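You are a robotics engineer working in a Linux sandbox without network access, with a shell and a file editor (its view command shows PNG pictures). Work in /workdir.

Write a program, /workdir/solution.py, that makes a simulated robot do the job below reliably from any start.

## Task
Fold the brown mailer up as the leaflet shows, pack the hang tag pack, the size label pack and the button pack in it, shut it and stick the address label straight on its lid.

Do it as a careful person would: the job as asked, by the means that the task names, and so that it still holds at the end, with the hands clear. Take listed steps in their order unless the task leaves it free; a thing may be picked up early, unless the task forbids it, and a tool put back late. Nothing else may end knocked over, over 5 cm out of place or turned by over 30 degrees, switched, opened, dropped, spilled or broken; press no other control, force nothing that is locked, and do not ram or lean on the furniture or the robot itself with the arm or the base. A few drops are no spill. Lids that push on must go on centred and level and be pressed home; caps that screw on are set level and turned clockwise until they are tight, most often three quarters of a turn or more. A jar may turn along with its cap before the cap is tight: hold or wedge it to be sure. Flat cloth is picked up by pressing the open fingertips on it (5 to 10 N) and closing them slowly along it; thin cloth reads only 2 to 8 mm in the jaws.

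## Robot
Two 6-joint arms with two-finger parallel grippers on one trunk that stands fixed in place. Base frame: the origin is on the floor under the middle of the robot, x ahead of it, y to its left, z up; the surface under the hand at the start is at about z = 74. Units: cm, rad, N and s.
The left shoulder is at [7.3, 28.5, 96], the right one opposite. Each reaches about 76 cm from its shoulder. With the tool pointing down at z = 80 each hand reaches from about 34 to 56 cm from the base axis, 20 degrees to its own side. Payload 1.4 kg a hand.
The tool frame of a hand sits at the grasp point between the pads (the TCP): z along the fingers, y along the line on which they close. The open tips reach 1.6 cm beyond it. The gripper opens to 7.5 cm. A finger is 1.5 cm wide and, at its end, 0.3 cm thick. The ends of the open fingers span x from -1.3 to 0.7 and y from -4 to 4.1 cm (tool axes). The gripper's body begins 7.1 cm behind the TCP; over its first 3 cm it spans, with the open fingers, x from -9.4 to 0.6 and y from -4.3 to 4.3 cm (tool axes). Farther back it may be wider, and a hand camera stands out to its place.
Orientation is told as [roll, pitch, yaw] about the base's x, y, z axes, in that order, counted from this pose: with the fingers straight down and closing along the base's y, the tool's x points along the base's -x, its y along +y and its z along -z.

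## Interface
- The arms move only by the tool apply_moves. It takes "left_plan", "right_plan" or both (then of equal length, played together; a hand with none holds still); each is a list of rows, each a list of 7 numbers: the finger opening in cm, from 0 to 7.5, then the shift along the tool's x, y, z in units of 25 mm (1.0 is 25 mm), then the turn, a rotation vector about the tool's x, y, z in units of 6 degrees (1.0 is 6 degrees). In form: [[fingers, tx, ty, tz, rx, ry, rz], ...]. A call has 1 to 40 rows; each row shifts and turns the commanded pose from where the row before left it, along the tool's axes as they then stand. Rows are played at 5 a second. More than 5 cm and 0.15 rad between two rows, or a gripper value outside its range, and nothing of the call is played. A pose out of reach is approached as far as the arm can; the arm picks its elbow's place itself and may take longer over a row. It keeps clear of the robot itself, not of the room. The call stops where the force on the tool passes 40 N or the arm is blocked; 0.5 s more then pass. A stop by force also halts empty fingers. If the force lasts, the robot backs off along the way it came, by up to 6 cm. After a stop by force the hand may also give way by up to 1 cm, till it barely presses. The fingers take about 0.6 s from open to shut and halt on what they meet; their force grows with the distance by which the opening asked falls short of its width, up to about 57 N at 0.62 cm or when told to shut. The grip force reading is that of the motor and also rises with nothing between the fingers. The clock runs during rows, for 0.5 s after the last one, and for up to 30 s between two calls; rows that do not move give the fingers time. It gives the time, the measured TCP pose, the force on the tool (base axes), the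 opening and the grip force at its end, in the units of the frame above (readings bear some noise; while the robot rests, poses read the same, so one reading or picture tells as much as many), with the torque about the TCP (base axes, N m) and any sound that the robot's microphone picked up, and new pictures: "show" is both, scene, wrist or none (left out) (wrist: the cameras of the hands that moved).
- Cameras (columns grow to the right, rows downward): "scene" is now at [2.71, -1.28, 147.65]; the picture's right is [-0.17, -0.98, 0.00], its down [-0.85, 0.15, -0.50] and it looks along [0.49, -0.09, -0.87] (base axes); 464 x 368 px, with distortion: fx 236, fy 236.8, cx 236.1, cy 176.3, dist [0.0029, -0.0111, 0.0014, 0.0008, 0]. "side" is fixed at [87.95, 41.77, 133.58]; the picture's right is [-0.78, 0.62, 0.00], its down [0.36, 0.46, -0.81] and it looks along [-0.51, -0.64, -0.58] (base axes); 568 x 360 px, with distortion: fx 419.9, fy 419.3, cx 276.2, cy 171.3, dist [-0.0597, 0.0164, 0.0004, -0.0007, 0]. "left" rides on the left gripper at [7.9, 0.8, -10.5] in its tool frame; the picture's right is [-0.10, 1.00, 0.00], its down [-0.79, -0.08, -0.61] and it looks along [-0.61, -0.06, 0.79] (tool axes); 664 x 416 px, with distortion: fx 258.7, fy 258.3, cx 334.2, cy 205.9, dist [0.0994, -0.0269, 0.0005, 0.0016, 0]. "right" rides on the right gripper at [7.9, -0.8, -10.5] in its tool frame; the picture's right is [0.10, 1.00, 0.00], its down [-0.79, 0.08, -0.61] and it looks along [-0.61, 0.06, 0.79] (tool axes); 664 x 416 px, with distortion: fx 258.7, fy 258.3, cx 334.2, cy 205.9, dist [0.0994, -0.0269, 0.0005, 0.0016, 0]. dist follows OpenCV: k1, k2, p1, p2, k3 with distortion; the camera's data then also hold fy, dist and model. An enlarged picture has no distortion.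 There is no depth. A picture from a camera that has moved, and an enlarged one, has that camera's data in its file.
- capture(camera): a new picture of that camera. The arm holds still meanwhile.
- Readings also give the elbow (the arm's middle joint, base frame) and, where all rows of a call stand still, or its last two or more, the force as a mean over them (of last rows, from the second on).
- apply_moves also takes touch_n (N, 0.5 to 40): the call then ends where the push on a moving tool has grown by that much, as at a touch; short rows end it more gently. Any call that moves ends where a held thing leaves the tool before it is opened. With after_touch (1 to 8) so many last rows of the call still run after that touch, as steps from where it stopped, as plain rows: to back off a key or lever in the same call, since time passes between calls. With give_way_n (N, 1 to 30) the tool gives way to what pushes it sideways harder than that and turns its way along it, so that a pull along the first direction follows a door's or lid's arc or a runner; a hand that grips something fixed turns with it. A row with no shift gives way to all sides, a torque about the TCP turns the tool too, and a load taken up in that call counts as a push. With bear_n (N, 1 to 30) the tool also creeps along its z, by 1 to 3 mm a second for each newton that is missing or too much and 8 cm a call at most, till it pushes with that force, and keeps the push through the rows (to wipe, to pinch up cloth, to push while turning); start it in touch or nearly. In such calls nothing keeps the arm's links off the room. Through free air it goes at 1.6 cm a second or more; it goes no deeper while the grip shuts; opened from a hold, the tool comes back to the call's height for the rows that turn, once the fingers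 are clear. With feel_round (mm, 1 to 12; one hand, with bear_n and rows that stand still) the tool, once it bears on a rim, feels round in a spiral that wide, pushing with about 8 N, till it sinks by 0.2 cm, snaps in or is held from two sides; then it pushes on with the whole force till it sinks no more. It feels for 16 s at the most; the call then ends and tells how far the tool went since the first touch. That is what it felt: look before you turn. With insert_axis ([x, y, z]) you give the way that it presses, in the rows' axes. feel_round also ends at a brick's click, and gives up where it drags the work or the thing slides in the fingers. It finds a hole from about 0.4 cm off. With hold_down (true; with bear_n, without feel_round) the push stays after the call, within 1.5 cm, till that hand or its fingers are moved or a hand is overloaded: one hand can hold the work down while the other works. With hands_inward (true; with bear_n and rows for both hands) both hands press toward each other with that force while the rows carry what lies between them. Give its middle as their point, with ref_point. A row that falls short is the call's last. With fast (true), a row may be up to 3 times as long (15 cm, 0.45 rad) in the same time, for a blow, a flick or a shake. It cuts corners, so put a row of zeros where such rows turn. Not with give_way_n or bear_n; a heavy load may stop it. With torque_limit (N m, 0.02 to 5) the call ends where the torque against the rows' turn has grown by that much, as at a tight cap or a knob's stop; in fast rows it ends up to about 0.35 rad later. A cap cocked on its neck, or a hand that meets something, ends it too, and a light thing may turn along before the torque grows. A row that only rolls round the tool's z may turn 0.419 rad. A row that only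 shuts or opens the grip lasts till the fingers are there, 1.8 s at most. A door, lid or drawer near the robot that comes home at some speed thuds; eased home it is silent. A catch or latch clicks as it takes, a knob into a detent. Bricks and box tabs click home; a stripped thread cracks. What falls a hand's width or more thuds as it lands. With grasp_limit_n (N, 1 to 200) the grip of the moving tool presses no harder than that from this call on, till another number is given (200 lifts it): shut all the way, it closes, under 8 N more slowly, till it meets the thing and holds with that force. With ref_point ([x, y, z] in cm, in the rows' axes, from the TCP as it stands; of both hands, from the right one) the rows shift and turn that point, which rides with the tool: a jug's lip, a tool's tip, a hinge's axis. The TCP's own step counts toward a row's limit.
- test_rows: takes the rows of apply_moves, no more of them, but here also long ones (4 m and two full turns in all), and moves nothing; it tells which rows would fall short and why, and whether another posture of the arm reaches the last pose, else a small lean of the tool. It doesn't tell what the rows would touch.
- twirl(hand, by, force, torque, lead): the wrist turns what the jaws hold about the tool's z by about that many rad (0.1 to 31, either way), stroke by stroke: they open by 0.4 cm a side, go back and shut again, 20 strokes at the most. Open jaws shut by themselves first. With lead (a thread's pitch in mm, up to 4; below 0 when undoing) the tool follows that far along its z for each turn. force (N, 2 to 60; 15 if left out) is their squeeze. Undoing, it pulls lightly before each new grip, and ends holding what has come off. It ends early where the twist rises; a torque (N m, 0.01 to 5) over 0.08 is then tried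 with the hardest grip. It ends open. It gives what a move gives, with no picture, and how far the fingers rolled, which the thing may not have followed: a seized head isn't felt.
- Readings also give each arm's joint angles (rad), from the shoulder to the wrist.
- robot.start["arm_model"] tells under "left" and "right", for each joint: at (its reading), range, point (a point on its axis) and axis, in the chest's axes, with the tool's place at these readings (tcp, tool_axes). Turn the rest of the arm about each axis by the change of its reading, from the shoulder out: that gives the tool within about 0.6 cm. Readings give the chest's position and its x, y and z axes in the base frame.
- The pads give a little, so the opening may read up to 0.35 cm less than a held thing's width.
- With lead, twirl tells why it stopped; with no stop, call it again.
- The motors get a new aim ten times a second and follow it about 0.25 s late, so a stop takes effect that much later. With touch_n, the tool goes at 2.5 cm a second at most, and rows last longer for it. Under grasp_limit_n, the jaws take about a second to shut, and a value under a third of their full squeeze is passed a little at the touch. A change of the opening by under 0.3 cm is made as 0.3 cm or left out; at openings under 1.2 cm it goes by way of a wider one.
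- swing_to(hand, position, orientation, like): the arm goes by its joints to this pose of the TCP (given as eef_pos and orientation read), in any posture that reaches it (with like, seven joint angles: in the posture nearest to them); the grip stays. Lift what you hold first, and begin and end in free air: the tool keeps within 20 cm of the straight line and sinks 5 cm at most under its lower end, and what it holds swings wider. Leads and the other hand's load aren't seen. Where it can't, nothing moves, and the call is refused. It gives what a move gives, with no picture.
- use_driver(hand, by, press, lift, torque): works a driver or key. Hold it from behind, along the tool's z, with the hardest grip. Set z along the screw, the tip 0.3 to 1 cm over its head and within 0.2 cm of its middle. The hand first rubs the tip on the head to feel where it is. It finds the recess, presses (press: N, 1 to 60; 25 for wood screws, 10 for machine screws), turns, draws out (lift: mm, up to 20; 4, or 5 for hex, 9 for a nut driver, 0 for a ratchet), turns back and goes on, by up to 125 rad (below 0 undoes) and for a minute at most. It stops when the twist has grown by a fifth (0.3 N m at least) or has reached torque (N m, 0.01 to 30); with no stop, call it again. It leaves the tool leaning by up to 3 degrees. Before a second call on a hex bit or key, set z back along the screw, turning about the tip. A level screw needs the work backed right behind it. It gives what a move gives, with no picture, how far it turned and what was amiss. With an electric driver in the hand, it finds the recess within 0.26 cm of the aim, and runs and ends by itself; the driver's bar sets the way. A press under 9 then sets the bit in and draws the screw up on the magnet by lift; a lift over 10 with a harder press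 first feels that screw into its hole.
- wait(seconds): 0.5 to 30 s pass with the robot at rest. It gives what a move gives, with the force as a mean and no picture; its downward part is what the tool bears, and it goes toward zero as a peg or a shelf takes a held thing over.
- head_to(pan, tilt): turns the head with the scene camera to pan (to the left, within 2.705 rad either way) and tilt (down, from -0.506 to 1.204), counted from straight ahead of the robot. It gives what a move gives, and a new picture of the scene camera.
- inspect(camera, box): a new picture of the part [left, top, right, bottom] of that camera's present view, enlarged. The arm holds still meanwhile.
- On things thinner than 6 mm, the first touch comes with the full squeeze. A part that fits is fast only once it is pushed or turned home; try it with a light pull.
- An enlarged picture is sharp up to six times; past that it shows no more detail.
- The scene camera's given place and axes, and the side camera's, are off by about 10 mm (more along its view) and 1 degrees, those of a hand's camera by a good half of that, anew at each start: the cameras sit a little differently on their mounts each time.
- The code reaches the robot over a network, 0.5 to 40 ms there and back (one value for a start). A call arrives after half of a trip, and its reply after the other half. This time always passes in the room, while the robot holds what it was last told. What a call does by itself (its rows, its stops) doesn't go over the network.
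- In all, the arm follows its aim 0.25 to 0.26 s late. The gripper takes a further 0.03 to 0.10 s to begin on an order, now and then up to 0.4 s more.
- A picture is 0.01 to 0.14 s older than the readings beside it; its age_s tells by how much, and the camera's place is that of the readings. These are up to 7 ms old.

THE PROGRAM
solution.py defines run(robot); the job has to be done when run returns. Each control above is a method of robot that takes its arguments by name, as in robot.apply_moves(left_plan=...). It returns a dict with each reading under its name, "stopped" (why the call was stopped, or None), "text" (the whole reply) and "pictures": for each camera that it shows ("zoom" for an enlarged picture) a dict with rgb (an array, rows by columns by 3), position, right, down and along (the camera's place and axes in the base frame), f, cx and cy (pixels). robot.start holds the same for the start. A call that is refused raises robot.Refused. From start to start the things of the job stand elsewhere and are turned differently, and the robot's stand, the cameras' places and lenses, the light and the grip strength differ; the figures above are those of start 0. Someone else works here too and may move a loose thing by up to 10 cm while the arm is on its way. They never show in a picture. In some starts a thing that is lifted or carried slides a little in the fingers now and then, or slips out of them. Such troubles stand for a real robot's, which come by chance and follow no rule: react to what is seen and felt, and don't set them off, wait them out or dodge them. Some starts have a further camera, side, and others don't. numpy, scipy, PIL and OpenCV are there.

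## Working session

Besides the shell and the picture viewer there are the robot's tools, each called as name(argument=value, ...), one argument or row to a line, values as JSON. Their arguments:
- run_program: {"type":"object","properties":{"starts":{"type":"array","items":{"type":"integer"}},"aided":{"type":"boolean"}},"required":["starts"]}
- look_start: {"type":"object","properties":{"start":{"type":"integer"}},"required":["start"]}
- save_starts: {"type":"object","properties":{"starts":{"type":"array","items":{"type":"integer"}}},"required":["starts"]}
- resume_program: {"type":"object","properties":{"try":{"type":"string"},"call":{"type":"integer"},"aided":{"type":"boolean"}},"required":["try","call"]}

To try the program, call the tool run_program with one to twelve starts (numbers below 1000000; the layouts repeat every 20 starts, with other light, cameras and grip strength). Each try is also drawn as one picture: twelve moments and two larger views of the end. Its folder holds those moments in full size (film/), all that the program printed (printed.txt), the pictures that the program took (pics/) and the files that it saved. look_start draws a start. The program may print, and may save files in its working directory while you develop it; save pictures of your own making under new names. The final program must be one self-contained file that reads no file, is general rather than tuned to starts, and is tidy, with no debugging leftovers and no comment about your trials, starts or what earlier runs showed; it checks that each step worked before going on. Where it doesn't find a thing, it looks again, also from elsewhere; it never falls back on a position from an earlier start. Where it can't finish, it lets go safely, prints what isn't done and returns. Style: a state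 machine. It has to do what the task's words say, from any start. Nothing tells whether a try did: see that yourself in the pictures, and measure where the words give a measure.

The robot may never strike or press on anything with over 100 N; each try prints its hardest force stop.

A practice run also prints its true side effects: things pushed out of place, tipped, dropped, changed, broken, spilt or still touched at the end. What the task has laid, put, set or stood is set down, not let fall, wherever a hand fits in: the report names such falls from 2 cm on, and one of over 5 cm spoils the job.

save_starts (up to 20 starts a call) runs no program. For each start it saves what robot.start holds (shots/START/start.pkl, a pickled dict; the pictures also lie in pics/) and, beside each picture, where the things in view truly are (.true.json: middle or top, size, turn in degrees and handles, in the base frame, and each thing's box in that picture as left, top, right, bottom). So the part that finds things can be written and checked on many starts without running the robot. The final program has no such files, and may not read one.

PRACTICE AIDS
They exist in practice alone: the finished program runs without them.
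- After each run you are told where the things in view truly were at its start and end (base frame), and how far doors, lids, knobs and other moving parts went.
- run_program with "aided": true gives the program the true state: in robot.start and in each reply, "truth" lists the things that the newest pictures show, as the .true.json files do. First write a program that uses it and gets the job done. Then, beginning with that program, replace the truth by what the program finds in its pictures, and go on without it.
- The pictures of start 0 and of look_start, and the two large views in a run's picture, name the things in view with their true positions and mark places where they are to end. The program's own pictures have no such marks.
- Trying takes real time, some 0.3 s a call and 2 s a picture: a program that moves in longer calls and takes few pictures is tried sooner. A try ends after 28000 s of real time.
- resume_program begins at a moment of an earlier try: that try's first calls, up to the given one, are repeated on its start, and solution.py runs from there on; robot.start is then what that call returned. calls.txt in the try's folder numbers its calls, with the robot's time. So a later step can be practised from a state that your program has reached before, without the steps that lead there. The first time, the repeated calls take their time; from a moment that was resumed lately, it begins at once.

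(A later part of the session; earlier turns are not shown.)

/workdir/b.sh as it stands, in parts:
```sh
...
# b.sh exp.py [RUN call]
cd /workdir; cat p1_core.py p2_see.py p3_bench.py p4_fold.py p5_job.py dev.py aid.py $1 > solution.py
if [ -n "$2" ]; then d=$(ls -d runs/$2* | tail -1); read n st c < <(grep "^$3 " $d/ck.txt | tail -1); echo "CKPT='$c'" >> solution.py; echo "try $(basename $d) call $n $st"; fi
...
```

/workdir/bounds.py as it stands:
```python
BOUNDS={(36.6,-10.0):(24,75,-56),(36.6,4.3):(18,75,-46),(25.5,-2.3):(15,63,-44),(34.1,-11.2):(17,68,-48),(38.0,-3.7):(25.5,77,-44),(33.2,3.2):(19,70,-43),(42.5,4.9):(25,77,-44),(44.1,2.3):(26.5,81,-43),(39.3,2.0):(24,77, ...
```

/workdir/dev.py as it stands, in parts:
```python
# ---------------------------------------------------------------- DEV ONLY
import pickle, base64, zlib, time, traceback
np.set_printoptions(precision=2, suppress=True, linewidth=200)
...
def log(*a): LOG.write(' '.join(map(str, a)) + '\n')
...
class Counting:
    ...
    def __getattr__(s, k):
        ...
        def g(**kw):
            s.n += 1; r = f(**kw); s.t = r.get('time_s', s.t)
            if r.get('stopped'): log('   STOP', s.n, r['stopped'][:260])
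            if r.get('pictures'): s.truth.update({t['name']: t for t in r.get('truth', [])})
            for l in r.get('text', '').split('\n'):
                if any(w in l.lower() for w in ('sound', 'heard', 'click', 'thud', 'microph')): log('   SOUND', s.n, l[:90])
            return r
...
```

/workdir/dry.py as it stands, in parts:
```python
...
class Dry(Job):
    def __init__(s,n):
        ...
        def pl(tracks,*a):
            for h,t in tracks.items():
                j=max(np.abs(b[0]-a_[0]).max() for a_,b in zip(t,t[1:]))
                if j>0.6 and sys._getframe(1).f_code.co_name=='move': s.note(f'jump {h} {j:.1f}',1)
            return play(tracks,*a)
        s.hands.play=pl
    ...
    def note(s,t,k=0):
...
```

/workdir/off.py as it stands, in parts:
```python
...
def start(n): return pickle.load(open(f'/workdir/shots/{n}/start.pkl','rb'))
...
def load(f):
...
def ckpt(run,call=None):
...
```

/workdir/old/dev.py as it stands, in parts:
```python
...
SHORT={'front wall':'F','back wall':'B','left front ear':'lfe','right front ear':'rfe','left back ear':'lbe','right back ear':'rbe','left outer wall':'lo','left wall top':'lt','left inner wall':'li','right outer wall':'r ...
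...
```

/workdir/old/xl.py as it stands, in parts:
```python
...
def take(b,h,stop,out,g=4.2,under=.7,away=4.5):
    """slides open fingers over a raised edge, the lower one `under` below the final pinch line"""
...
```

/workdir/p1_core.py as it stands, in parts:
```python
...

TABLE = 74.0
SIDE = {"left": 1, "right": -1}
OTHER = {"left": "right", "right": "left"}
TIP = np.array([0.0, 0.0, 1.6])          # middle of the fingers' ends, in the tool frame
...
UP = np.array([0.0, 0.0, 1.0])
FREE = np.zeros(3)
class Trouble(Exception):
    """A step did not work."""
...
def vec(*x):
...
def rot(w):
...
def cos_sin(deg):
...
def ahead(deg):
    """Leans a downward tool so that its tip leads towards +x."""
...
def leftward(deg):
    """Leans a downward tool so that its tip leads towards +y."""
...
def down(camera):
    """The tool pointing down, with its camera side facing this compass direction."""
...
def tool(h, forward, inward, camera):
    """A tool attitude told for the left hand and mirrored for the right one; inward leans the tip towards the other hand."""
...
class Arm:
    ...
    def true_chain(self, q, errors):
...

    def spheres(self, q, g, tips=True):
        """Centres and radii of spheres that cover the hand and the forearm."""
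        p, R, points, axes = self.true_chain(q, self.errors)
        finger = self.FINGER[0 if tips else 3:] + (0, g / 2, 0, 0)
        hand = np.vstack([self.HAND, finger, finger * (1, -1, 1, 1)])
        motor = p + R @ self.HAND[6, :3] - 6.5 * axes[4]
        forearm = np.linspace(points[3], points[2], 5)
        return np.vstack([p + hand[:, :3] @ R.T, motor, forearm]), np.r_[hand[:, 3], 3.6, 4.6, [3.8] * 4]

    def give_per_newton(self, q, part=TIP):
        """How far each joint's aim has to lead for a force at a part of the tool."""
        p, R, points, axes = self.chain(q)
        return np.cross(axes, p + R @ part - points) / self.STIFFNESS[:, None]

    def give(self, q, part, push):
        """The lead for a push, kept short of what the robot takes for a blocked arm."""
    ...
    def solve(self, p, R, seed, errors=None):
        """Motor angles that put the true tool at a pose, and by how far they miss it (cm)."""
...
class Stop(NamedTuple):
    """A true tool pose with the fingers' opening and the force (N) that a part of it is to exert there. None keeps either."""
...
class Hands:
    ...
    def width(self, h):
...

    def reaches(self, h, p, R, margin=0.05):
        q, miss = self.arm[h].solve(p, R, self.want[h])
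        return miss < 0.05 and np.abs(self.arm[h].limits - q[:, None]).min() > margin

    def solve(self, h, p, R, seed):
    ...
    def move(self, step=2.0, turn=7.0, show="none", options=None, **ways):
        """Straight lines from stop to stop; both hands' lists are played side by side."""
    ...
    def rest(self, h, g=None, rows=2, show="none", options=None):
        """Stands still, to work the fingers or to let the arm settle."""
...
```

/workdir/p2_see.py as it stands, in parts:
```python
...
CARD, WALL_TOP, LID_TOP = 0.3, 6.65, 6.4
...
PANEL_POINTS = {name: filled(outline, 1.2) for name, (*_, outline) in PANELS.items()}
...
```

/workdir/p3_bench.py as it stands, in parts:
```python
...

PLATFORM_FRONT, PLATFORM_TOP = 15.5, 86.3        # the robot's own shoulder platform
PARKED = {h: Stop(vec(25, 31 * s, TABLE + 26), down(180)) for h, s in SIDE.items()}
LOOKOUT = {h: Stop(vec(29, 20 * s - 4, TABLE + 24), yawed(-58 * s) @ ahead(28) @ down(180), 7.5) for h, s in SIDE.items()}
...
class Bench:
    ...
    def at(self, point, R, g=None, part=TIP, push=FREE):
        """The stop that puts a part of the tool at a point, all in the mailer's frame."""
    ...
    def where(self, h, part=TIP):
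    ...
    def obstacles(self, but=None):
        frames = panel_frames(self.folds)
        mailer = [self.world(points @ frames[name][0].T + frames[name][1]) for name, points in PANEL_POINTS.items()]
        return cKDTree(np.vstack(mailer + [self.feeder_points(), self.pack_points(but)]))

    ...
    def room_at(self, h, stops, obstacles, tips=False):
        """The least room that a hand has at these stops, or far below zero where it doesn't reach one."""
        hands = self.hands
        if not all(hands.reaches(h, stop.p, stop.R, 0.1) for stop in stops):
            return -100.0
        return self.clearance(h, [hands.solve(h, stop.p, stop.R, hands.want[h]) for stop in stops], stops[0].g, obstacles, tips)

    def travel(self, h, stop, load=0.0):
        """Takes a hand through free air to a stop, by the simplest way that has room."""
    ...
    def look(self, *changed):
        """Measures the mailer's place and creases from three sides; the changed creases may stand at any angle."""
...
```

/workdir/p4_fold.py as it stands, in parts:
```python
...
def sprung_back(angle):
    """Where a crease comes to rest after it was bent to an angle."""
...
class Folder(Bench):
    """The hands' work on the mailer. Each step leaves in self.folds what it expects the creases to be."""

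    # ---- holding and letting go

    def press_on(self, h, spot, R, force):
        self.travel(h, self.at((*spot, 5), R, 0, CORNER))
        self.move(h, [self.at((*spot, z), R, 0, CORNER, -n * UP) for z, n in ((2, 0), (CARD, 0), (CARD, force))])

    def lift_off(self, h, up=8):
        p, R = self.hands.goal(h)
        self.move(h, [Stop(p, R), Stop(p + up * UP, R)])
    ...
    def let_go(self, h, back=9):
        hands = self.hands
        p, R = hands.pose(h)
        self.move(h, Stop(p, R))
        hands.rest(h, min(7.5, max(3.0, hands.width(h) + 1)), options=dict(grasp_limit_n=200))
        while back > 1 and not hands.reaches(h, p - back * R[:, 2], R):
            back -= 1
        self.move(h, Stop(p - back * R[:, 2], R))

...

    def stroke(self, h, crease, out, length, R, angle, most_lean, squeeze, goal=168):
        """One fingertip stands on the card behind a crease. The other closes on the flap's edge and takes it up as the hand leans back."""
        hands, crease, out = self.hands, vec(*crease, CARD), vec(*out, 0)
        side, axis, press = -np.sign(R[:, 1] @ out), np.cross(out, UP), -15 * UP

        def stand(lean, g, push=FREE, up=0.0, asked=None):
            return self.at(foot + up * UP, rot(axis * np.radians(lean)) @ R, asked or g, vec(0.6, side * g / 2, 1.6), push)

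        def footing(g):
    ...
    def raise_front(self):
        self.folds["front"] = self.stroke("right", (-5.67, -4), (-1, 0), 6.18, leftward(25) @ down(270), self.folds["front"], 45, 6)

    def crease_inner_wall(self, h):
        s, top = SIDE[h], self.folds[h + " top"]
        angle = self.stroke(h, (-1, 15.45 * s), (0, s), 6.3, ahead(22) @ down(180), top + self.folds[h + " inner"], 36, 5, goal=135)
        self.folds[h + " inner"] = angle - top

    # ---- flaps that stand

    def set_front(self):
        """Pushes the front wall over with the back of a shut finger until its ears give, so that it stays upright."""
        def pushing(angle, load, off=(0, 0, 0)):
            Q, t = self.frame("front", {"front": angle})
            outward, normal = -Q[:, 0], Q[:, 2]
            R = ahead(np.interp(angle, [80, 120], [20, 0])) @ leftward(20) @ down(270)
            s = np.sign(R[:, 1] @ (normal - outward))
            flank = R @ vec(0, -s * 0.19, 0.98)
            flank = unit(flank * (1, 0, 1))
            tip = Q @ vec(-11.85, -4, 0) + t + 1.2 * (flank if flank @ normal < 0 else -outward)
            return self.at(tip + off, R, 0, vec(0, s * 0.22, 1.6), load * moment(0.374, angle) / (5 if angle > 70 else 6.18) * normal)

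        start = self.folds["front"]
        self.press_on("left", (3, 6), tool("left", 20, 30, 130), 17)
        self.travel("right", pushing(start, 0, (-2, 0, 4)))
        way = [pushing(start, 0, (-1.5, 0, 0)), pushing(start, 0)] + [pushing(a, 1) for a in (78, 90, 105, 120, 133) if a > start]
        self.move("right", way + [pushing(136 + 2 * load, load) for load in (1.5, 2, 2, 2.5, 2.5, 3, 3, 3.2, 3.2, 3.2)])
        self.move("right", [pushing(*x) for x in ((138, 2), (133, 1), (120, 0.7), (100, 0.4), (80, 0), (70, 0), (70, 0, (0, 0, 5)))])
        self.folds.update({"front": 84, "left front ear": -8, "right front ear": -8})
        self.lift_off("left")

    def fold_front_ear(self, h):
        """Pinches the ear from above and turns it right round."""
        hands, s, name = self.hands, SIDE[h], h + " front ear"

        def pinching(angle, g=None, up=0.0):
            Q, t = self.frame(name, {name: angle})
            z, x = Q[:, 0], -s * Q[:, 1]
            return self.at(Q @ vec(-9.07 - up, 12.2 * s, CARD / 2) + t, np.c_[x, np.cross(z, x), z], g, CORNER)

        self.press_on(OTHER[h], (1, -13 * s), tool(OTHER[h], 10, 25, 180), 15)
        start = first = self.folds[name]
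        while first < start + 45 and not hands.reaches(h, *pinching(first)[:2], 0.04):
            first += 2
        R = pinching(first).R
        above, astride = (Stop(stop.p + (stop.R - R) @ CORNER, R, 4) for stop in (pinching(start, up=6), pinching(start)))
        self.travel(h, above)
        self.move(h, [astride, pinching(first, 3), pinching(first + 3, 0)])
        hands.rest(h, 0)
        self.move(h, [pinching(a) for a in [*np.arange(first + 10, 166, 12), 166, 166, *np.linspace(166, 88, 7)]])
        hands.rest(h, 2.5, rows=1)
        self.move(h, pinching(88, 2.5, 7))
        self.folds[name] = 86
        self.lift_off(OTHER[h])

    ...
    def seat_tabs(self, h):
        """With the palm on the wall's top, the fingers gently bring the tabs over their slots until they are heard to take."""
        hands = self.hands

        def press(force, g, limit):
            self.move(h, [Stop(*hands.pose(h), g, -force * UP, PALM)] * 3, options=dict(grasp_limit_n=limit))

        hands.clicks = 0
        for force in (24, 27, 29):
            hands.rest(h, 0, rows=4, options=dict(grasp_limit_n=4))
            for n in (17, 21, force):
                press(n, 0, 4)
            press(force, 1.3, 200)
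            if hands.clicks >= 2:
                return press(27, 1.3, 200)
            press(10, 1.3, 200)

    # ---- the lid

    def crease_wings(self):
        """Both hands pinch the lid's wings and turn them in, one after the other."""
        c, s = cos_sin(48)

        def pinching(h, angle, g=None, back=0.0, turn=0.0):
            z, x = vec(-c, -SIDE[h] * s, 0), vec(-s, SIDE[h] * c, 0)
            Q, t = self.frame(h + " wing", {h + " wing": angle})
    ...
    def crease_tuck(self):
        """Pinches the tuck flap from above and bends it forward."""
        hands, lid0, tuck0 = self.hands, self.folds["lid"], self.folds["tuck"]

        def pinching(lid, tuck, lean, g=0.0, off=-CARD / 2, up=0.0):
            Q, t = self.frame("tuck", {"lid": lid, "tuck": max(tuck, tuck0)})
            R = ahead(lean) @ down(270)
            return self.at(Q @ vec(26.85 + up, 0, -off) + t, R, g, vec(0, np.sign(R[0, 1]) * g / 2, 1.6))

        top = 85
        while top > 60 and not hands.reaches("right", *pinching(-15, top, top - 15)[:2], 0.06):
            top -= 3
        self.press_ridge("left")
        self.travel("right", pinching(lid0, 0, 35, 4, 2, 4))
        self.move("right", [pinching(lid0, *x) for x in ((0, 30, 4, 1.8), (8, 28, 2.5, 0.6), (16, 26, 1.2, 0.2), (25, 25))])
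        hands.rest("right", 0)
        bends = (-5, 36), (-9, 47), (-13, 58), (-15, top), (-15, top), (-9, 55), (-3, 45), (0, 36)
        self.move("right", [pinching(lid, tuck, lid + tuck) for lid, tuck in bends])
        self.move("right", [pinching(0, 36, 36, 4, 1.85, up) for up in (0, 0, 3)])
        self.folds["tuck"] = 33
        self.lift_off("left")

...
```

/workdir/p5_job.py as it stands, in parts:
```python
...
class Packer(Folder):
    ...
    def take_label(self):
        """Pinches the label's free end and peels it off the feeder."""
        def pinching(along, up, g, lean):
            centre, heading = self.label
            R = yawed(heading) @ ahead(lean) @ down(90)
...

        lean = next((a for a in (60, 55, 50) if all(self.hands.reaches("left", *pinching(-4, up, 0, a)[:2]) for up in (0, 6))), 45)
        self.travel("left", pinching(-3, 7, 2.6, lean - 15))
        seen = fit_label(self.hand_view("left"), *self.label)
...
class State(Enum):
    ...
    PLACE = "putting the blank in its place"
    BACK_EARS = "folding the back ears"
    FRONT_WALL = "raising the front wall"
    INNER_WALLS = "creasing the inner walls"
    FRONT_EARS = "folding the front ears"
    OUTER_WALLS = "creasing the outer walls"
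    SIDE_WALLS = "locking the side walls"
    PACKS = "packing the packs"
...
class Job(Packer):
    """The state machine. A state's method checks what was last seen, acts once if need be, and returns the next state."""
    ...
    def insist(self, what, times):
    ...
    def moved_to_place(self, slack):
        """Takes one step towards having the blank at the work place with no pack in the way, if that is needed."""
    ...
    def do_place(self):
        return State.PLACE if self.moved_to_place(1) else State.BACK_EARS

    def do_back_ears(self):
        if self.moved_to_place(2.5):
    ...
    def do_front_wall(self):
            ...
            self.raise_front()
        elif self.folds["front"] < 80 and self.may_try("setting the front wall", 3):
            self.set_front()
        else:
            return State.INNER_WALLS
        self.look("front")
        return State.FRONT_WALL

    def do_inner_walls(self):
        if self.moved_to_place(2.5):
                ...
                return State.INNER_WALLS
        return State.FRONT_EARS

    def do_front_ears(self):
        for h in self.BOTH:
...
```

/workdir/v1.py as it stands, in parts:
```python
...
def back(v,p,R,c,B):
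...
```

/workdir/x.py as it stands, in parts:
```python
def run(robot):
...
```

```bash
cd /workdir; cat runs/096_start2/log.txt | cut -c1-400; cat > t1.py <<'E'
from off import *
import re
class Fake:
    class Refused(Exception): pass
    def __init__(s,n): s.start=start(n)
j=Job(Fake(2)); H=j.hands
D=pickle.load(open('runs/096_start2/probe.pkl','rb')); res=[]; why=Counter()
for h,poses,t in D:
    if poses is None: why[t[:60]]+=1; continue
    m=re.search(r'\(row (\d+): ([^;]*);',t)
    if not m: why['ok']+=1; continue
    why[m[2]]+=1; k=int(m[1])-1
    if 'body' not in m[2] or k<4: why['early']+=k<4; continue
    arm=H.arm[h]; p,R=poses[k]; q,_=arm.solve(p+(0.25,0,0),R,H.solve(h,*PARKED[h][:2],H.want[h])); c,r=arm.spheres(q,7.5); g=np.maximum(c[:,0]-15.5,c[:,2]-86.3)-r; i=g.argmin()
    res.append((i,g[i],*c[i],*R[2],h))
print(why)
by={}
for r in res: by.setdefault(r[0],[]).append(r)
for i,L in sorted(by.items()):
    print(i,len(L),np.percentile([x[1] for x in L],[0,10,50,90,100]))
for r in sorted(res,key=lambda r:-r[1])[:14]: print(r[0],np.array(r[1:8]),r[8])
E
python3 t1.py
```

```text
{'stopped': None, 'text': "right hand would fall short: row 20, 21, 22, 23, 24, 25, 26, 27 (row 20: the arm would meet the robot's body; short by 0.6 cm and 0.0 rad; no clear posture reaches the last pose from here)", 'right hand would fall short': "row 20, 21, 22, 23, 24, 25, 26, 27 (row 20: the arm would meet the robot's body; short by 0.6 cm and 0.0 rad; no clear posture reaches the last pose f
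Counter({"the arm would meet the robot's body": 202, 'ok': 40, 'joint 4 at its end (1 is at the shoulder)': 18, 'early': 18})
5 1 [-0.66 -0.66 -0.66 -0.66 -0.66]
6 12 [-1.28 -0.96 -0.61  0.13  0.21]
8 134 [-4.25 -1.29  0.25  0.75  1.25]
14 7 [0.25 0.49 0.68 0.75 0.75]
15 1 [0.25 0.25 0.25 0.25 0.25]
16 10 [-0.45 -0.27  0.25  0.65  0.67]
17 4 [0.24 0.3  0.48 0.59 0.63]
21 9 [0.25 0.38 0.86 1.06 1.08]
22 1 [0.25 0.25 0.25 0.25 0.25]
23 4 [-2.45 -1.7   0.18  0.46  0.53]
24 18 [-3.31 -2.41 -1.28  0.24  0.46]
25 1 [-0.15 -0.15 -0.15 -0.15 -0.15]
8 [ 1.25 18.85  2.69 84.43 -0.13  0.27 -0.95] right
8 [  1.25  18.85 -12.17  82.76  -0.47   0.01  -0.88] right
8 [  1.25  18.85 -10.16  84.4   -0.43  -0.09  -0.9 ] left
21 [ 1.08 17.98 13.99 81.78  0.26  0.02 -0.97] left
21 [ 1.06 17.96 11.1  84.49 -0.02  0.12 -0.99] left
21 [ 0.99 17.89  9.4  81.86  0.31  0.34 -0.89] left
21 [ 0.93 17.83  7.05 85.    0.05 -0.05 -1.  ] left
21 [ 0.86 17.76 -6.22 84.45 -0.13  0.34 -0.93] left
21 [ 0.83 17.73 -4.18 81.92  0.45  0.2  -0.87] right
21 [  0.82  17.72 -15.91  84.4    0.06  -0.13  -0.99] right
14 [ 0.75 17.65 10.71 83.27  0.44 -0.17 -0.88] left
8 [ 0.75 18.35  2.22 81.05 -0.45  0.44 -0.77] left
8 [ 0.75 18.35 13.3  83.74 -0.2  -0.06 -0.98] left
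8 [ 0.75 18.35 -4.22 85.97  0.17 -0.35 -0.92] left
```

```bash
cd /workdir; cat > t1.py <<'E'
from off import *
class Fake:
    class Refused(Exception): pass
    def __init__(s,n): s.start=start(n)
for n,cs in ((9,(36.2,-3.3)),(0,(36,-5.1)),(2,(33.3,-.4)),(12,(36.7,-3.6))):
  j=Job(Fake(n)); H=j.hands; d=ckpt(f'095_start{n}'); j.centre=vec(*cs,74)
  for h in SIDE:
    arm=H.arm[h]; arm.errors=d['arm'][h]['errors']; q=H.solve(h,*LOOKOUT[h][:2],H.want[h]); s=SIDE[h]; R=ahead(22)@down(180)
    crease,out=vec(-1,15.45*s,CARD),vec(0,s,0); side,axis=-np.sign(R[:,1]@out),np.cross(out,UP); foot=crease-.6*out; o=[]
    for lean in (-4,0,7,14,22,36):
        st=j.at(foot,rot(axis*np.radians(lean))@R,7.5,vec(0.6,side*3.75,1.6),-13*UP); q,miss=arm.solve(st.p,st.R,q); qq=q+arm.give(q,st.part,st.push)
        e=arm.errors; r_=[]
        for qx in (qq,q):
            arm.errors=0*e; c,r=arm.spheres(qx,7.5); arm.errors=e; r_.append((np.maximum(c[:,0]-15.5,c[:,2]-86.3)-r).min())
        o.append('%.1f/%.1f/%.2f'%(*r_,np.minimum(qq-arm.limits[:,0],arm.limits[:,1]-qq).min()))
    print(n,h,*o,qq)
print(arm.limits.T)
E
python3 t1.py; grep -n "STOP" runs/095_start9/log.txt runs/095_start0/log.txt | cut -c1-330; sed -n 196,206p runs/095_start9/calls.txt
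```

```text
9 left 0.3/3.4/0.57 0.4/3.4/0.61 0.6/3.3/0.70 0.9/3.2/0.80 1.2/3.1/0.93 1.5/2.8/0.87 [0.86 0.75 1.87 0.67 2.17 0.82]
9 right 2.0/4.3/0.57 2.1/4.3/0.59 2.3/4.4/0.64 2.6/4.4/0.70 3.0/4.5/0.78 3.7/4.6/0.90 [0.61 0.64 2.1  0.51 2.21 0.51]
0 left 2.8/5.5/0.71 2.9/5.5/0.76 3.2/5.4/0.84 3.5/5.4/0.93 3.8/5.4/1.04 4.2/5.4/0.78 [0.8  0.83 1.75 0.76 2.21 0.76]
0 right 1.4/4.3/0.49 1.4/4.3/0.51 1.6/4.3/0.56 1.8/4.3/0.61 2.1/4.2/0.70 2.7/4.1/0.87 [0.62 0.59 2.18 0.41 2.17 0.58]
2 left -1.2/1.7/0.49 -1.1/1.7/0.54 -0.8/1.7/0.62 -0.5/1.6/0.72 -0.2/1.5/0.84 0.2/1.3/0.89 [0.87 0.71 1.97 0.65 2.2  0.8 ]
2 right -0.5/2.1/0.46 -0.4/2.1/0.49 -0.2/2.1/0.55 0.1/2.1/0.62 0.4/2.1/0.72 1.0/2.1/0.88 [0.73 0.61 2.13 0.53 2.22 0.68]
12 left 3.4/6.2/0.72 3.5/6.2/0.76 3.7/6.2/0.84 4.0/6.1/0.93 4.3/6.1/1.03 4.7/6.0/0.81 [0.79 0.82 1.76 0.73 2.22 0.72]
12 right 3.7/6.2/0.62 3.8/6.2/0.64 4.0/6.3/0.69 4.2/6.3/0.75 4.6/6.3/0.84 5.2/6.3/0.93 [0.6  0.68 2.04 0.49 2.17 0.44]
[[-2.58 -1.54  0.03 -1.54  0.03 -2.06]
 [ 3.02  2.06  3.05  1.54  3.11  2.06]]
runs/095_start9/log.txt:51:   STOP 203 stopped in row 2 (left hand): the force on the tool passed its limit at 53 N (the readings are from after the stop); the commanded pose is now the measured one
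runs/095_start0/log.txt:13:   STOP 123 stopped in row 5 (right hand): the force on the tool passed its limit at 40 N (the readings are from after the stop); the commanded pose is now the measured one
196 241.5 s capture
197 243.6 s apply_moves
198 243.6 s capture
199 245.5 s apply_moves
200 246.3 s apply_moves
201 246.3 s capture
202 247.1 s apply_moves
203 248.0 s apply_moves
204 248.8 s apply_moves
205 249.7 s apply_moves
206 250.8 s apply_moves
```

```bash
cd /workdir; cut -c1-190 runs/094_start9/log.txt | head -40; ls runs/094_start9 | head; grep -n "class X" -A32 runs/094_start9/solution.py 2>/dev/null | cut -c1-200 | head -50
```

```text
- 668 hold_back_up
- 683 roll_wall right
   STOP 688 stopped in row 7 (right hand): the held thing left the tool; the commanded pose is now the measured one
  TR 694 start ro=90.4 rt=50.4 ri=123.5 front=? back=? rbe=90.0 rfe=89.9 box [37.1 -3.9] 5 0 | r g=1.34 gf=6 tip=[ 4.29 -7.94  2.96] f=[-5. -0. -7.] read=[ 2. -2.  9.]
  TR 698 F12 g0 lim4 clicks0 ro=90.4 rt=53.3 ri=121.7 box [37.  -3.9] 5 0 | r g=1.25 gf=2 tip=[ 4.14 -7.89  2.59] f=[-0. -1. -7.] read=[ 0. -1. 11.]
  TR 700 F17 g0 lim4 clicks0 ro=90.4 rt=59.3 ri=120.3 box [37.  -3.9] 5 0 | r g=0.90 gf=18 tip=[ 4.11 -8.09  2.54] f=[  2.  -0. -14.] read=[ 1. -1. 17.]
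  TR 702 F21 g0 lim4 clicks0 ro=90.4 rt=60.3 ri=119.3 box [37.  -3.9] 5 0 | r g=0.90 gf=17 tip=[ 4.01 -8.18  2.47] f=[  4.  -1. -18.] read=[ 0. -0. 23.]
  TR 704 F24 g0 lim4 clicks0 ro=90.4 rt=61.1 ri=118.6 box [37.  -3.9] 5 0 | r g=0.90 gf=17 tip=[ 3.78 -8.37  2.27] f=[  4.  -1. -20.] read=[ 1. -2. 27.]
  TR 710 F24 g1.3 lim200 clicks0 ro=89.6 rt=69.9 ri=106.1 box [37.  -3.9] 5 0 | r g=1.28 gf=0 tip=[ 3.87 -8.28  2.3 ] f=[  2.  -1. -19.] read=[-0.  0. 24.]
  TR 712 F24 g0 lim10 clicks0 ro=89.6 rt=69.9 ri=106.2 box [37.  -3.9] 5 0 | r g=1.22 gf=6 tip=[ 3.83 -8.33  2.2 ] f=[  2.  -1. -19.] read=[-1. -0. 27.]
  TR 714 F24 g0 lim25 clicks0 ro=89.8 rt=69.6 ri=108.8 box [37.  -3.9] 5 0 | r g=0.99 gf=20 tip=[ 3.77 -8.42  2.12] f=[  3.  -1. -19.] read=[-0.  0. 28.]
  TR 716 F24 g1.3 lim200 clicks0 ro=90.1 rt=69.6 ri=108.8 box [37. -4.] 5 0 | r g=1.31 gf=1 tip=[ 4.08 -8.36  2.49] f=[  2.  -1. -20.] read=[-3. -1. 25.]
  TR 718 F10 g1.3 lim200 clicks0 ro=89.8 rt=69.6 ri=108.8 box [37. -4.] 5 0 | r g=1.28 gf=0 tip=[ 4.54 -8.    3.  ] f=[ 0. -1. -9.] read=[-0.  0. 11.]
  TR 720 F10 g0 lim25 clicks0 ro=89.9 rt=71.1 ri=109.0 box [37. -4.] 5 0 | r g=0.90 gf=30 tip=[ 4.56 -8.12  3.  ] f=[ 1. -0. -8.] read=[ 1.  0. 10.]
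  TR 722 F20 g0 lim25 clicks0 ro=89.9 rt=71.4 ri=108.7 box [37. -4.] 5 0 | r g=0.90 gf=29 tip=[ 4.39 -8.3   2.86] f=[  3.  -1. -16.] read=[-0.  1. 20.]
  TR 724 F27 g0 lim25 clicks0 ro=89.9 rt=71.7 ri=108.4 box [37. -4.] 5 0 | r g=0.90 gf=29 tip=[ 3.96 -8.54  2.38] f=[  3.  -1. -21.] read=[ 1.  0. 27.]
  TR 726 F27 g0 lim4 clicks0 ro=89.8 rt=72.2 ri=108.0 box [37. -4.] 5 0 | r g=0.86 gf=29 tip=[ 3.95 -8.57  2.4 ] f=[  3.  -1. -22.] read=[ 2.  1. 29.]
   SOUND 727 heard: click, click
  TR 728 F27 g1.3 lim200 clicks2 ro=89.6 rt=87.2 ri=93.2 box [37. -4.] 5 0 | r g=1.28 gf=0 tip=[ 4.15 -8.39  2.52] f=[  1.  -1. -20.] read=[ 0. -1. 24.]
PRINT Gave up x. Not done: locking the side walls; packing the packs; folding the lid's wings; shutting the lid; sticking the label on
label in box frame [16.21 29.64  7.5 ] 30.0 0
END SIDE_WALLS 728 1015.2
calls.txt
ck.txt
film
film.png
log.txt
pics
printed.txt
solution.py
1834:class X(Aided):
1835-    def seat_tabs(s, h):
1836-        hands = s.hands; K = [h + ' outer', h + ' top', h + ' inner']
1837-        def press(force, g, limit):
1838-            s.move(h, [Stop(*hands.pose(h), g, -force * UP, PALM)] * 3, options=dict(grasp_limit_n=limit))
1839-            s.tr(f'F{force} g{g} lim{limit} clicks{hands.clicks}', K, h)
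1840-        s.ck(); s.tr('start', K + ['front', 'back', h + ' back ear', h + ' front ear'], h); s.zoom('side', (0, -8, 4), 9)
1841-        hands.clicks = 0
1842-        for x in ((12, 0, 4), (17, 0, 4), (21, 0, 4), (24, 0, 4), (24, 1.3, 200), (24, 0, 10), (24, 0, 25), (24, 1.3, 200), (10, 1.3, 200), (10, 0, 25), (20, 0, 25), (27, 0, 25), (27, 0, 4), (27,
1843-            press(*x)
1844-            if x == (24, 0, 4): s.zoom('side', (0, -8, 4), 9); s.zoom('scene', (0, -8, 4), 9)
1845-            if hands.clicks >= 2: break
1846-        raise GiveUp('x')
1847-    def free_hands(s): pass
1848-def run(robot): aided_run(robot, X)
1849-CKPT='eJy9WXlcU0ceD6ccigcKrlVJa7uiQkwgHEFwHooGRfA+PlrAJDxIICSYvIjgUV3kaH0q6tPtpbtWa61rdVdsRa2dSK1bqtZbpBUVUDxwBUU8u7Lz3rxA4IFu9499H8zxnd/85ju/a34ZlztvvOIn4p6ljD/tlG5UM+wHlzSVJY1kaB+DJTMrR5KsMZpIS
```

```bash
cd /workdir; python3 lg.py 093_start9 330 800 | cut -c1-170
```

```text
===== 093_start9
 =>  [36.8 -4.1] 2 (front=77) front=65
 337 set_front =>  [36.9 -4.1] 2 (front=84) rfe=-9 lfe=-9 front=79
 353 set_front =>  [37.3 -4.3] 5 (front=84) rfe=-11 lfe=-11 front=84
 369 crease_inner_wall right =>  [37.3 -4.2] 5 (ri=12) ri=12
 382 crease_inner_wall right =>  [37.3 -4.2] 5 (ri=19) ri=14
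 395 crease_inner_wall right =>  [37.3 -3.9] 5 (ri=20) ri=21
 408 crease_inner_wall right =>  [37.3 -4. ] 5 (ri=25) ri=34
 421 crease_inner_wall right =>  [37.3 -4.2] 5 (ri=70) ri=65
 433 crease_inner_wall left =>  [37.2 -3.7] 5 (li=12) li=10
 446 crease_inner_wall left =>  [37.6 -7.1] 5 (li=18) li=12
 459 slide_blank =>  [36.3 -4. ] 2 
 475 crease_inner_wall left =>  [36.5 -6.4] 3 (li=19) li=17
 488 crease_inner_wall left =>  [37.1 -9.6] 4 (li=22) li=18
 501 shift_pack button pack 501 shift_pack hang tag pack 501 take_pack hang tag pack 173.83758018795436 0 517 shift_pack button pack 517 take_pack button pack -91.1624198
 547 crease_inner_wall left =>  [35.7 -3.6] 2 (li=22) li=26
 560 crease_inner_wall left =>  [37. -8.1] 3 (li=72) li=48
 573 slide_blank =>  [36.1 -4.1] 2 
 589 fold_front_ear right =>  [36.1 -4.1] 2 (rfe=86) rfe=84
 609 fold_front_ear left =>  [35.9 -4. ] 2 (lfe=86) lfe=84
 628 crease_outer_wall right =>  [35.9 -4.1] 2 (ro=42 ri=62) ri=50 ro=42
 648 crease_outer_wall left =>  [35.9 -4. ] 3 (lo=42 li=47) li=40 lo=41
 668 hold_back_up 683 roll_wall right
 STOP 688 stopped in row 6 (right hand): the held thing left the tool; the commanded pose is now the measured one
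 STOP 690 stopped in row 6 (right hand): the held thing left the tool; the commanded pose is now the measured one
 =>  [35.8 -3.5] -0 (back=86 ro=90 rt=85 ri=95) li=38 ri=69 rt=36 ro=50 lo=35 rbe=77 hid back
 724 hold_back_up 729 roll_wall right
 STOP 752 stopped in row 5 (right hand): the arm was blocked; the commanded pose is now the measured one
PRINT While locking the side walls: stopped in row 5 (right hand): the arm was blocked; the commanded pose is now the measured one
 752 recover =>  [35.5 -1.5] -6 (base=0 front=81 back=86 lid=0) ri=77 ro=54 front=81 hid back lid
 772 hold_back_up 777 roll_wall right
 STOP 784 stopped in row 2 (right hand): the force on the tool passed its limit at 41 N (the readings are from after the stop); the commanded pose is now the measured one
PRINT While locking the side walls: stopped in row 2 (right hand): the force on the tool passed its limit at 41 N (the readings are from after the stop); the commanded po
 784 recover =>  [35.7 1.2] -12 (base=0 front=81 back=86 lid=0) rt=20 front=85 ro=42 hid back lid
```

```bash
cd /workdir; python3 - <<'E'
import re
def sub(f,a,b,n=1):
    s=open(f).read(); assert s.count(a)>=1,(f,a); 
    if n==1: assert s.count(a)==1,(f,a,s.count(a))
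    open(f,'w').write(s.replace(a,b))
sub('p1_core.py','''TABLE = 74.0
''','''TABLE = 74.0
PLATFORM_FRONT, PLATFORM_TOP = 15.5, 86.3        # the robot's own shoulder platform
''')
sub('p3_bench.py','''PLATFORM_FRONT, PLATFORM_TOP = 15.5, 86.3        # the robot's own shoulder platform
''','')
sub('p1_core.py','''    def spheres(self, q, g, tips=True):
        """Centres and radii of spheres that cover the hand and the forearm."""
        p, R, points, axes = self.true_chain(q, self.errors)
''','''    def spheres(self, q, g, tips=True, errors=None):
        """Centres and radii of spheres that cover the hand and the forearm."""
        p, R, points, axes = self.true_chain(q, self.errors if errors is None else errors)
''')
sub('p1_core.py','''    def give_per_newton(self''','''    def platform_room(self, q):
        """How far the robot reckons an aim to be from its own platform; it holds back one that comes within a centimetre."""
        centres, radii = self.spheres(q, 7.5, errors=0 * self.errors)
        return (np.maximum(centres[:, 0] - PLATFORM_FRONT, centres[:, 2] - PLATFORM_TOP) - radii).min()

    def give_per_newton(self''')
sub('p1_core.py','''    def reaches(self, h, p, R, margin=0.05):
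        q, miss = self.arm[h].solve(p, R, self.want[h])
        return miss < 0.05 and np.abs(self.arm[h].limits - q[:, None]).min() > margin
''','''    def reaches(self, h, stop, margin=0.05):
        arm = self.arm[h]
        q, miss = arm.solve(stop.p, stop.R, self.want[h])
        return (miss < 0.05 and np.abs(arm.limits - q[:, None]).min() > margin
                and arm.platform_room(q + arm.give(q, stop.part, stop.push)) > 1.1)
''')
sub('p3_bench.py','hands.reaches(h, stop.p, stop.R, 0.1)','hands.reaches(h, stop, 0.1)')
sub('p4_fold.py','hands.reaches(h, p - back * R[:, 2], R)','hands.reaches(h, Stop(p - back * R[:, 2], R))')
sub('p4_fold.py','hands.reaches(h, *pinching(first)[:2], 0.04)','hands.reaches(h, pinching(first), 0.04)')
sub('p4_fold.py','hands.reaches("right", *pinching(-15, top, top - 15)[:2], 0.06)','hands.reaches("right", pinching(-15, top, top - 15), 0.06)')
sub('p5_job.py','self.hands.reaches("left", *pinching(-4, up, 0, a)[:2])','self.hands.reaches("left", pinching(-4, up, 0, a))')
s=open('p4_fold.py').read()
a=s.index('    def stroke('); b=s.index('    # ---- flaps that stand')
s=s[:a]+'''    def stroke(self, h, choices, out, length, angle, most_lean):
        """One fingertip stands on the card behind a crease. The other closes on the flap's edge and takes it up as the hand leans back.

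        choices are pairs of a point on the crease and a tool attitude. Gives the angle at which the flap is to come to rest.
        """
        hands, out, obstacles = self.hands, vec(*out, 0), self.obstacles()
        axis, press, inward = np.cross(out, UP), -12 * UP, -4 * out
        reach, height = length * vec(*cos_sin(angle))

        def heel(g):
            return vec(0.6, -np.sign(R[:, 1] @ out) * g / 2, 1.6)

        def stand(lean, g, push=FREE, up=0.0, asked=None):
            return self.at(foot + up * UP, rot(axis * np.radians(lean)) @ R, asked or g, heel(g), push)

        def footing():
            return vec(*self.where(h, heel(hands.width(h)))[:2], CARD)

        for most_lean, (crease, R) in product(range(most_lean, 24, -5), choices):
            foot = vec(*crease, CARD) - min(6.9 - reach, length + 0.3) * out
            if self.room_at(h, [stand(a, 6.5, press + inward) for a in (-4, most_lean / 2, most_lean)], obstacles) > 0.2:
                break
        else:
            raise Trouble("there is no room to raise the flap")
        self.travel(h, stand(-4.5, 7.5, up=height + 3))
        self.move(h, [stand(-4.5, 7.5, up=0.9), stand(-4.5, 7.5), stand(-4.5, 7.5, press)])
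        foot = footing()
        behind = (vec(*crease, CARD) - foot) @ out
        if angle < 31:
            catching = zip(np.linspace(-4.5, -1, 9), np.linspace(0.3, 3, 9).clip(None, 1))
            self.move(h, [stand(a, 7.2, press + k * inward, asked=behind + 1) for a, k in catching], options=dict(grasp_limit_n=5))
            if hands.width(h) < behind + 0.7 * length:
                angle = np.degrees(np.arccos(max(0, (hands.width(h) - behind) / length)))
        if angle < 31:
            def leaning(lean):
                c, s = cos_sin(lean)
                g = base * c + np.sqrt(max(1, length ** 2 - (base * s + height) ** 2))
                return stand(lean, g, press + inward, asked=g - 1.5)

            base, peak = hands.width(h) - reach, angle + most_lean
            lean = min(most_lean, sprung_back(peak) + self.EASE - angle)
            self.move(h, [leaning(a) for a in np.r_[np.linspace(0, most_lean, most_lean // 8 + 2)[1:], most_lean, np.linspace(most_lean, lean, 4)[1:]]], turn=8.2)
        else:
            top = min(most_lean, 45, np.degrees(np.arcsin(min(1, (length - 1.5) / max(behind, 0.1)))))
            peak = min(168, 90 + top + np.degrees(np.arcsin(min(1, behind * cos_sin(top)[0] / length))))
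            stops = []
            for a in np.linspace(angle, peak, int(abs(peak - angle) / 8) + 2):
                lean = np.interp(a, [angle, 130, 150, 170], [0, top, top, top - 15 * (behind > length - 0.3)])
                c, s = cos_sin(a - lean)
                span = behind * cos_sin(lean)[0] + length * c if c > 0 else behind * cos_sin(a)[1] / s
                stops.append(stand(lean, np.clip(span + 0.25, 1.25, 7.5), press + inward * 0.75 * (a > 90)))
            self.move(h, stops + stops[-1:] * 2, turn=8.2, options=dict(grasp_limit_n=16))
        foot = footing()
        self.move(h, [stand(lean, g, press) for g in np.linspace(hands.width(h), 7.5, 4)[[1, 2, 3, 3]]], options=dict(grasp_limit_n=200))
        foot = footing()
        self.move(h, [stand(lean, 7.5), stand(lean, 7.5, up=1.5), stand(lean / 2, 7.5, up=length + 2.5)], turn=8.2)
        return max(angle, sprung_back(peak))

    def crease_inner_wall(self, h):
        s, top = SIDE[h], self.folds[h + " top"]
        choices = [((-1, 15.45 * s), ahead(forward) @ down(180)) for forward in (8, 0, 15)]
        self.folds[h + " inner"] = self.stroke(h, choices, (0, s), 6.3, top + self.folds[h + " inner"], 55) - top

    def fold_back_ear(self, side):
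        name, s = side + " back ear", SIDE[side]
        choices = [((8.3, 8.5 * s), ahead(forward) @ down(180)) for forward in (15, 22)]
        self.folds[name] = self.stroke("right", choices, (0, s), 5.15, self.folds[name], 50 if self.folds[name] < 31 else 40)

    def raise_front(self):
        choices = [((-5.67, v), leftward(skew) @ down(270)) for skew in (25, 12, 0) for v in (-3.5, 3.5)]
        self.folds["front"] = self.stroke("right", choices, (-1, 0), 6.18, self.folds["front"], 50)

'''+s[b:]
a=s.index('        hands.clicks = 0\n'); b=s.index('    # ---- the lid')
s=s[:a]+'''        hands.clicks = 0
        press(24, 1.3, 200)
        for force in (27, 29, 32, 32):
            if hands.clicks >= 2:
                break
            for step in ((10, 1.3, 200), (10, 0, 25), (force, 0, 25), (force, 1.3, 200)):
                press(*step)
        press(27, 1.3, 200)

'''+s[b:]
s=s.replace('''With the palm on the wall's top, the fingers gently bring the tabs over their slots until they are heard to take.''','''With the palm on the wall's top, the fingers bring the tabs over their slots and let them be pressed in, until they click.''')
s=s.replace('tool("left", 20, 30, 130), 17)','tool("left", 20, 30, 130), 15)')
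s=s.replace('''what it expects the creases to be."""
''','''what it expects the creases to be."""
    EASE = 100
''')
open('p4_fold.py','w').write(s)
sub('p5_job.py','''    BACK_EARS = "folding the back ears"
    FRONT_WALL = "raising the front wall"
    INNER_WALLS = "creasing the inner walls"
''','''    INNER_WALLS = "creasing the inner walls"
    BACK_EARS = "folding the back ears"
    FRONT_WALL = "raising the front wall"
''')
s=open('p5_job.py').read()
a=s.index('    def do_inner_walls'); b=s.index('    def do_front_ears')
s=s[:a]+s[b:]
s=s.replace('''else State.BACK_EARS

''','''else State.INNER_WALLS

    def do_inner_walls(self):
        if self.moved_to_place(2.5):
            return State.INNER_WALLS
        for h in self.BOTH:
            if self.folds[h + " top"] + self.folds[h + " inner"] < 29:
                self.insist(f"creasing the {h} inner wall", 7)
                self.crease_inner_wall(h)
                self.look(h + " inner")
                return State.INNER_WALLS
        return State.BACK_EARS

''')
s=s.replace('''            return State.INNER_WALLS
        self.look("front")''','''            return State.FRONT_EARS
        self.look("front")''').replace('self.folds["front"] < 80 and','self.folds["front"] < 76 and')
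open('p5_job.py','w').write(s)
# dry: platform check
sub('dry.py','''            for h,t in tracks.items():
''','''            for h,t in tracks.items():
                pr=min(s.hands.arm[h].platform_room(a_[0]+a_[1]) for a_ in t)
                if pr<2: s.note(f'PLAT {h} {pr:.1f}',1)
''')
# dev: test_rows before each move
sub('dev.py','''            s.n += 1; r = f(**kw);''','''            if k == 'apply_moves' and globals().get('TESTROWS', 1):
                P = {a: b for a, b in kw.items() if a.endswith('_plan')}
                if max(np.abs(np.array(b)[:, 1:]).max() for b in P.values()) > 0.02:
                    t = s._r.test_rows(**P)['text']; s.n += 1
                    if 'short' in t: log('   SHORT', s.n, sys._getframe(3).f_code.co_name, sys._getframe(4).f_code.co_name, re.sub(r'row (\\d+)(, \\d+)*', r'r\\1', t).replace('\\n', ' ')[:150])
            s.n += 1; r = f(**kw);''')
sub('dev.py','import pickle,','import sys, pickle,')
E
for n in 9 2; do python3 dry.py $n; done
```

```text
While folding the back ears: there is no room to raise the flap
Gave up trouble. Not done: folding the back ears; raising the front wall; folding the front ears; creasing the outer walls; locking the side walls; packing the packs; folding the lid's wings; shutting the lid; sticking the label on
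== 9 BACK_EARS [36. -4. 74.] calls 65 rows 340 cpu 1
 {'hang tag pack': (array([ 48.7, -31.8,  74.8]), 155.0), 'size label pack': (array([ 27.5, -34. ,  74.8]), 180), 'button pack': (array([ 53.5, -23. ,  74.8]), 180)} -42 21
     moved_to_place/<genexpr> PLAT right 1.2; moved_to_place/<genexpr> shift size True [ 28. -34.]; moved_to_place/<genexpr> shift butt True [ 54. -23.]
While folding the back ears: there is no room to raise the flap
Gave up trouble. Not done: folding the back ears; raising the front wall; folding the front ears; creasing the outer walls; locking the side walls; packing the packs; folding the lid's wings; shutting the lid; sticking the label on
== 2 BACK_EARS [33. -4. 74.] calls 39 rows 234 cpu 1
 {'hang tag pack': (array([ 39. , -32.9,  74.8]), 47.0), 'size label pack': (array([ 52.4, -30.7,  74.8]), -74.0), 'button pack': (array([ 24. , -33.9,  74.8]), -62.0)} -44 15
     moved_to_place/slide_blank PLAT right 1.8; crease_inner_wall/stroke PLAT left 1.5
```

```bash
cd /workdir; cat > t1.py <<'E'
import sys; n=sys.argv[1]; sys.argv=sys.argv[:1]
exec(open('dry.py').read())
j=Dry(int(n)); ra=j.room_at
def room_at(h,stops,ob,tips=False):
    r=ra(h,stops,ob,tips)
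    if sys._getframe(1).f_code.co_name=='stroke':
        L=sys._getframe(1).f_locals
        print(h,L['crease'],'ang %.0f'%L['angle'],L['most_lean'],'%.1f'%r,[round(ra(h,[s],ob,tips),1) for s in stops] if r<.2 else 'OK')
    return r
j.room_at=room_at; j.run()
E
python3 t1.py 9 | sed 's/np.float64//g' | cut -c1-120 | head -50
```

```text
right (-1, -15.45) ang 0 55 0.8 OK
left (-1, 15.45) ang 0 55 -100.0 [(2.8), (2.5), -100.0]
left (-1, 15.45) ang 0 55 -100.0 [(2.4), (2.1), -100.0]
left (-1, 15.45) ang 0 55 -100.0 [(3.1), (2.7), -100.0]
left (-1, 15.45) ang 0 50 -100.0 [(2.8), (2.6), -100.0]
left (-1, 15.45) ang 0 50 -100.0 [(2.4), (2.2), -100.0]
left (-1, 15.45) ang 0 50 1.3 OK
right (8.3, -8.5) ang 0 50 -100.0 [(1.3), (2.8), -100.0]
right (8.3, -8.5) ang 0 50 0.7 OK
right (8.3, -8.5) ang 80 40 0.0 [(0.0), (1.1), (2.0)]
right (8.3, -8.5) ang 80 40 -0.1 [(-0.1), (1.3), (2.1)]
right (8.3, -8.5) ang 80 35 0.0 [(0.0), (0.7), (2.3)]
right (8.3, -8.5) ang 80 35 -0.1 [(-0.1), (0.9), (2.5)]
right (8.3, -8.5) ang 80 30 0.0 [(0.0), (0.4), (2.4)]
right (8.3, -8.5) ang 80 30 -0.1 [(-0.1), (0.6), (2.7)]
right (8.3, -8.5) ang 80 25 0.0 [(0.0), (0.1), (1.7)]
right (8.3, -8.5) ang 80 25 -0.1 [(-0.1), (0.3), (2.0)]
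While folding the back ears: there is no room to raise the flap
Gave up trouble. Not done: folding the back ears; raising the front wall; folding the front ears; creasing the outer wal
```

```bash
cd /workdir; python3 - <<'E'
def sub(f,a,b):
    s=open(f).read(); assert s.count(a)==1,(f,a,s.count(a)); open(f,'w').write(s.replace(a,b))
sub('p3_bench.py','for name, points in PANEL_POINTS.items()]','for name, points in PANEL_POINTS.items() if name != but]')
sub('p4_fold.py','def stroke(self, h, choices, out, length, angle, most_lean):','def stroke(self, h, flap, choices, out, length, angle, most_lean):')
sub('p4_fold.py','vec(*out, 0), self.obstacles()','vec(*out, 0), self.obstacles(but=flap)')
sub('p4_fold.py','self.stroke(h, choices,','self.stroke(h, h + " inner", choices,')
sub('p4_fold.py','self.stroke("right", choices, (0, s)','self.stroke("right", name, choices, (0, s)')
sub('p4_fold.py','self.stroke("right", choices, (-1, 0)','self.stroke("right", "front", choices, (-1, 0)')
E
python3 t1.py 9 | sed 's/np.float64//g' | grep -v "100.0"| cut -c1-120 | head -50;python3 t1.py 2 | sed 's/np.float64//g' | grep -v "100.0"| cut -c1-120 | head -50; python3 dry.py 9 2 10 14 0
```

```text
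right (-1, -15.45) ang 0 55 0.8 OK
left (-1, 15.45) ang 0 50 1.3 OK
right (8.3, -8.5) ang 0 50 0.7 OK
right (8.3, -8.5) ang 80 40 2.0 OK
right (8.3, 8.5) ang 0 50 1.3 OK
right (8.3, 8.5) ang 80 40 2.0 OK
right (-5.67, -3.5) ang 0 50 -0.1 [(2.1), (0.8), (-0.1)]
right (-5.67, 3.5) ang 0 50 0.3 OK
right (-1, -15.45) ang 0 55 0.8 OK
left (-1, 15.45) ang 0 55 0.9 OK
right (8.3, -8.5) ang 0 50 1.3 OK
right (8.3, -8.5) ang 80 40 2.0 OK
right (8.3, 8.5) ang 0 50 1.3 OK
right (8.3, 8.5) ang 80 40 2.0 OK
right (-5.67, -3.5) ang 0 50 -0.1 [(2.1), (0.8), (-0.1)]
right (-5.67, 3.5) ang 0 50 0.3 OK
== 9 DONE [36. -4. 74.] calls 365 rows 1973 cpu 6
     moved_to_place/<genexpr> PLAT right 1.2; moved_to_place/<genexpr> shift size True [ 28. -34.]; moved_to_place/<genexpr> shift butt True [ 54. -23.]; roll_wall/seat_tabs PLAT right 0.5; roll_wall PLAT right 0.5; let_go PLAT left 1.6; do_side_walls PLAT left 1.6; do_side_walls PLAT right -1.4; pinch_wall PLAT right 1.5; roll_wall/seat_tabs PLAT left 1.1; roll_wall PLAT left 1.1; let_go PLAT right 0.7; do_side_walls PLAT left -1.4; do_side_walls PLAT right 1.9; pack/take_pack PLAT right 1.3; stick_label PLAT left -2.4
== 2 DONE [33. -4. 74.] calls 339 rows 1885 cpu 6
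     moved_to_place/slide_blank PLAT right 1.8; crease_inner_wall/stroke PLAT left 1.5; raise_front/stroke PLAT right 1.3; hold_back_up PLAT right -0.5; hold_back_up PLAT left 1.2; roll_wall PLAT right 0.3; roll_wall/seat_tabs PLAT right -2.3; roll_wall PLAT right -2.3; let_go PLAT left 1.3; do_side_walls PLAT left 1.3; do_side_walls PLAT right -1.4; pinch_wall PLAT right 1.5; roll_wall PLAT left 0.3; roll_wall/seat_tabs PLAT left -1.7; roll_wall PLAT left -1.7; let_go PLAT right -0.7; do_side_walls PLAT left -1.4; do_side_walls PLAT right 1.9; pack/take_pack tight right 0.2 (start 5.8 end 1.9); pack/take_pack PLAT right 1.9; pack PLAT right 1.9; take_label PLAT left 1.5; stick_label PLAT left -1.8; stick_label tight left -1.8 (start -1.5 end 10.2); stick_label PLAT left -1.5
== 10 DONE [36.5 -4.  74. ] calls 365 rows 1969 cpu 6
     moved_to_place/<genexpr> shift hang True [ 53. -23.]; moved_to_place/<genexpr> shift butt True [ 35. -34.]; roll_wall/seat_tabs PLAT right 1.0; roll_wall PLAT right 1.0; let_go PLAT left 1.4; do_side_walls PLAT left 1.4; do_side_walls PLAT right -0.9; pinch_wall PLAT right 1.5; roll_wall/seat_tabs PLAT left 1.6; roll_wall PLAT left 1.6; let_go PLAT right 1.2; do_side_walls PLAT left -0.9; do_side_walls PLAT right 1.9; stick_label PLAT left -2.5
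== 14 DONE [36.5 -4.  74. ] calls 351 rows 1914 cpu 7
     fold_back_ear/stroke miss right 0.2; roll_wall/seat_tabs PLAT right 1.0; roll_wall PLAT right 1.0; let_go PLAT left 1.4; do_side_walls PLAT left 1.4; do_side_walls PLAT right -0.9; pinch_wall PLAT right 1.5; roll_wall/seat_tabs PLAT left 1.6; roll_wall PLAT left 1.6; let_go PLAT right 1.2; do_side_walls PLAT left -0.9; do_side_walls PLAT right 1.9; do_packs shift size True [ 54. -23.]; stick_label PLAT left -2.5
== 0 DONE [35.5 -4.5 74. ] calls 339 rows 1857 cpu 5
     raise_front/stroke PLAT right 1.6; hold_back_up PLAT right 2.0; roll_wall/seat_tabs PLAT right 0.0; roll_wall PLAT right 0.0; let_go PLAT left 1.7; do_side_walls PLAT left 1.7; do_side_walls PLAT right -1.4; pinch_wall PLAT right 1.5; roll_wall/seat_tabs PLAT left 0.7; roll_wall PLAT left 0.7; let_go PLAT right 1.7; do_side_walls PLAT left -1.4; do_side_walls PLAT right 1.9; stick_label PLAT left -2.3
```

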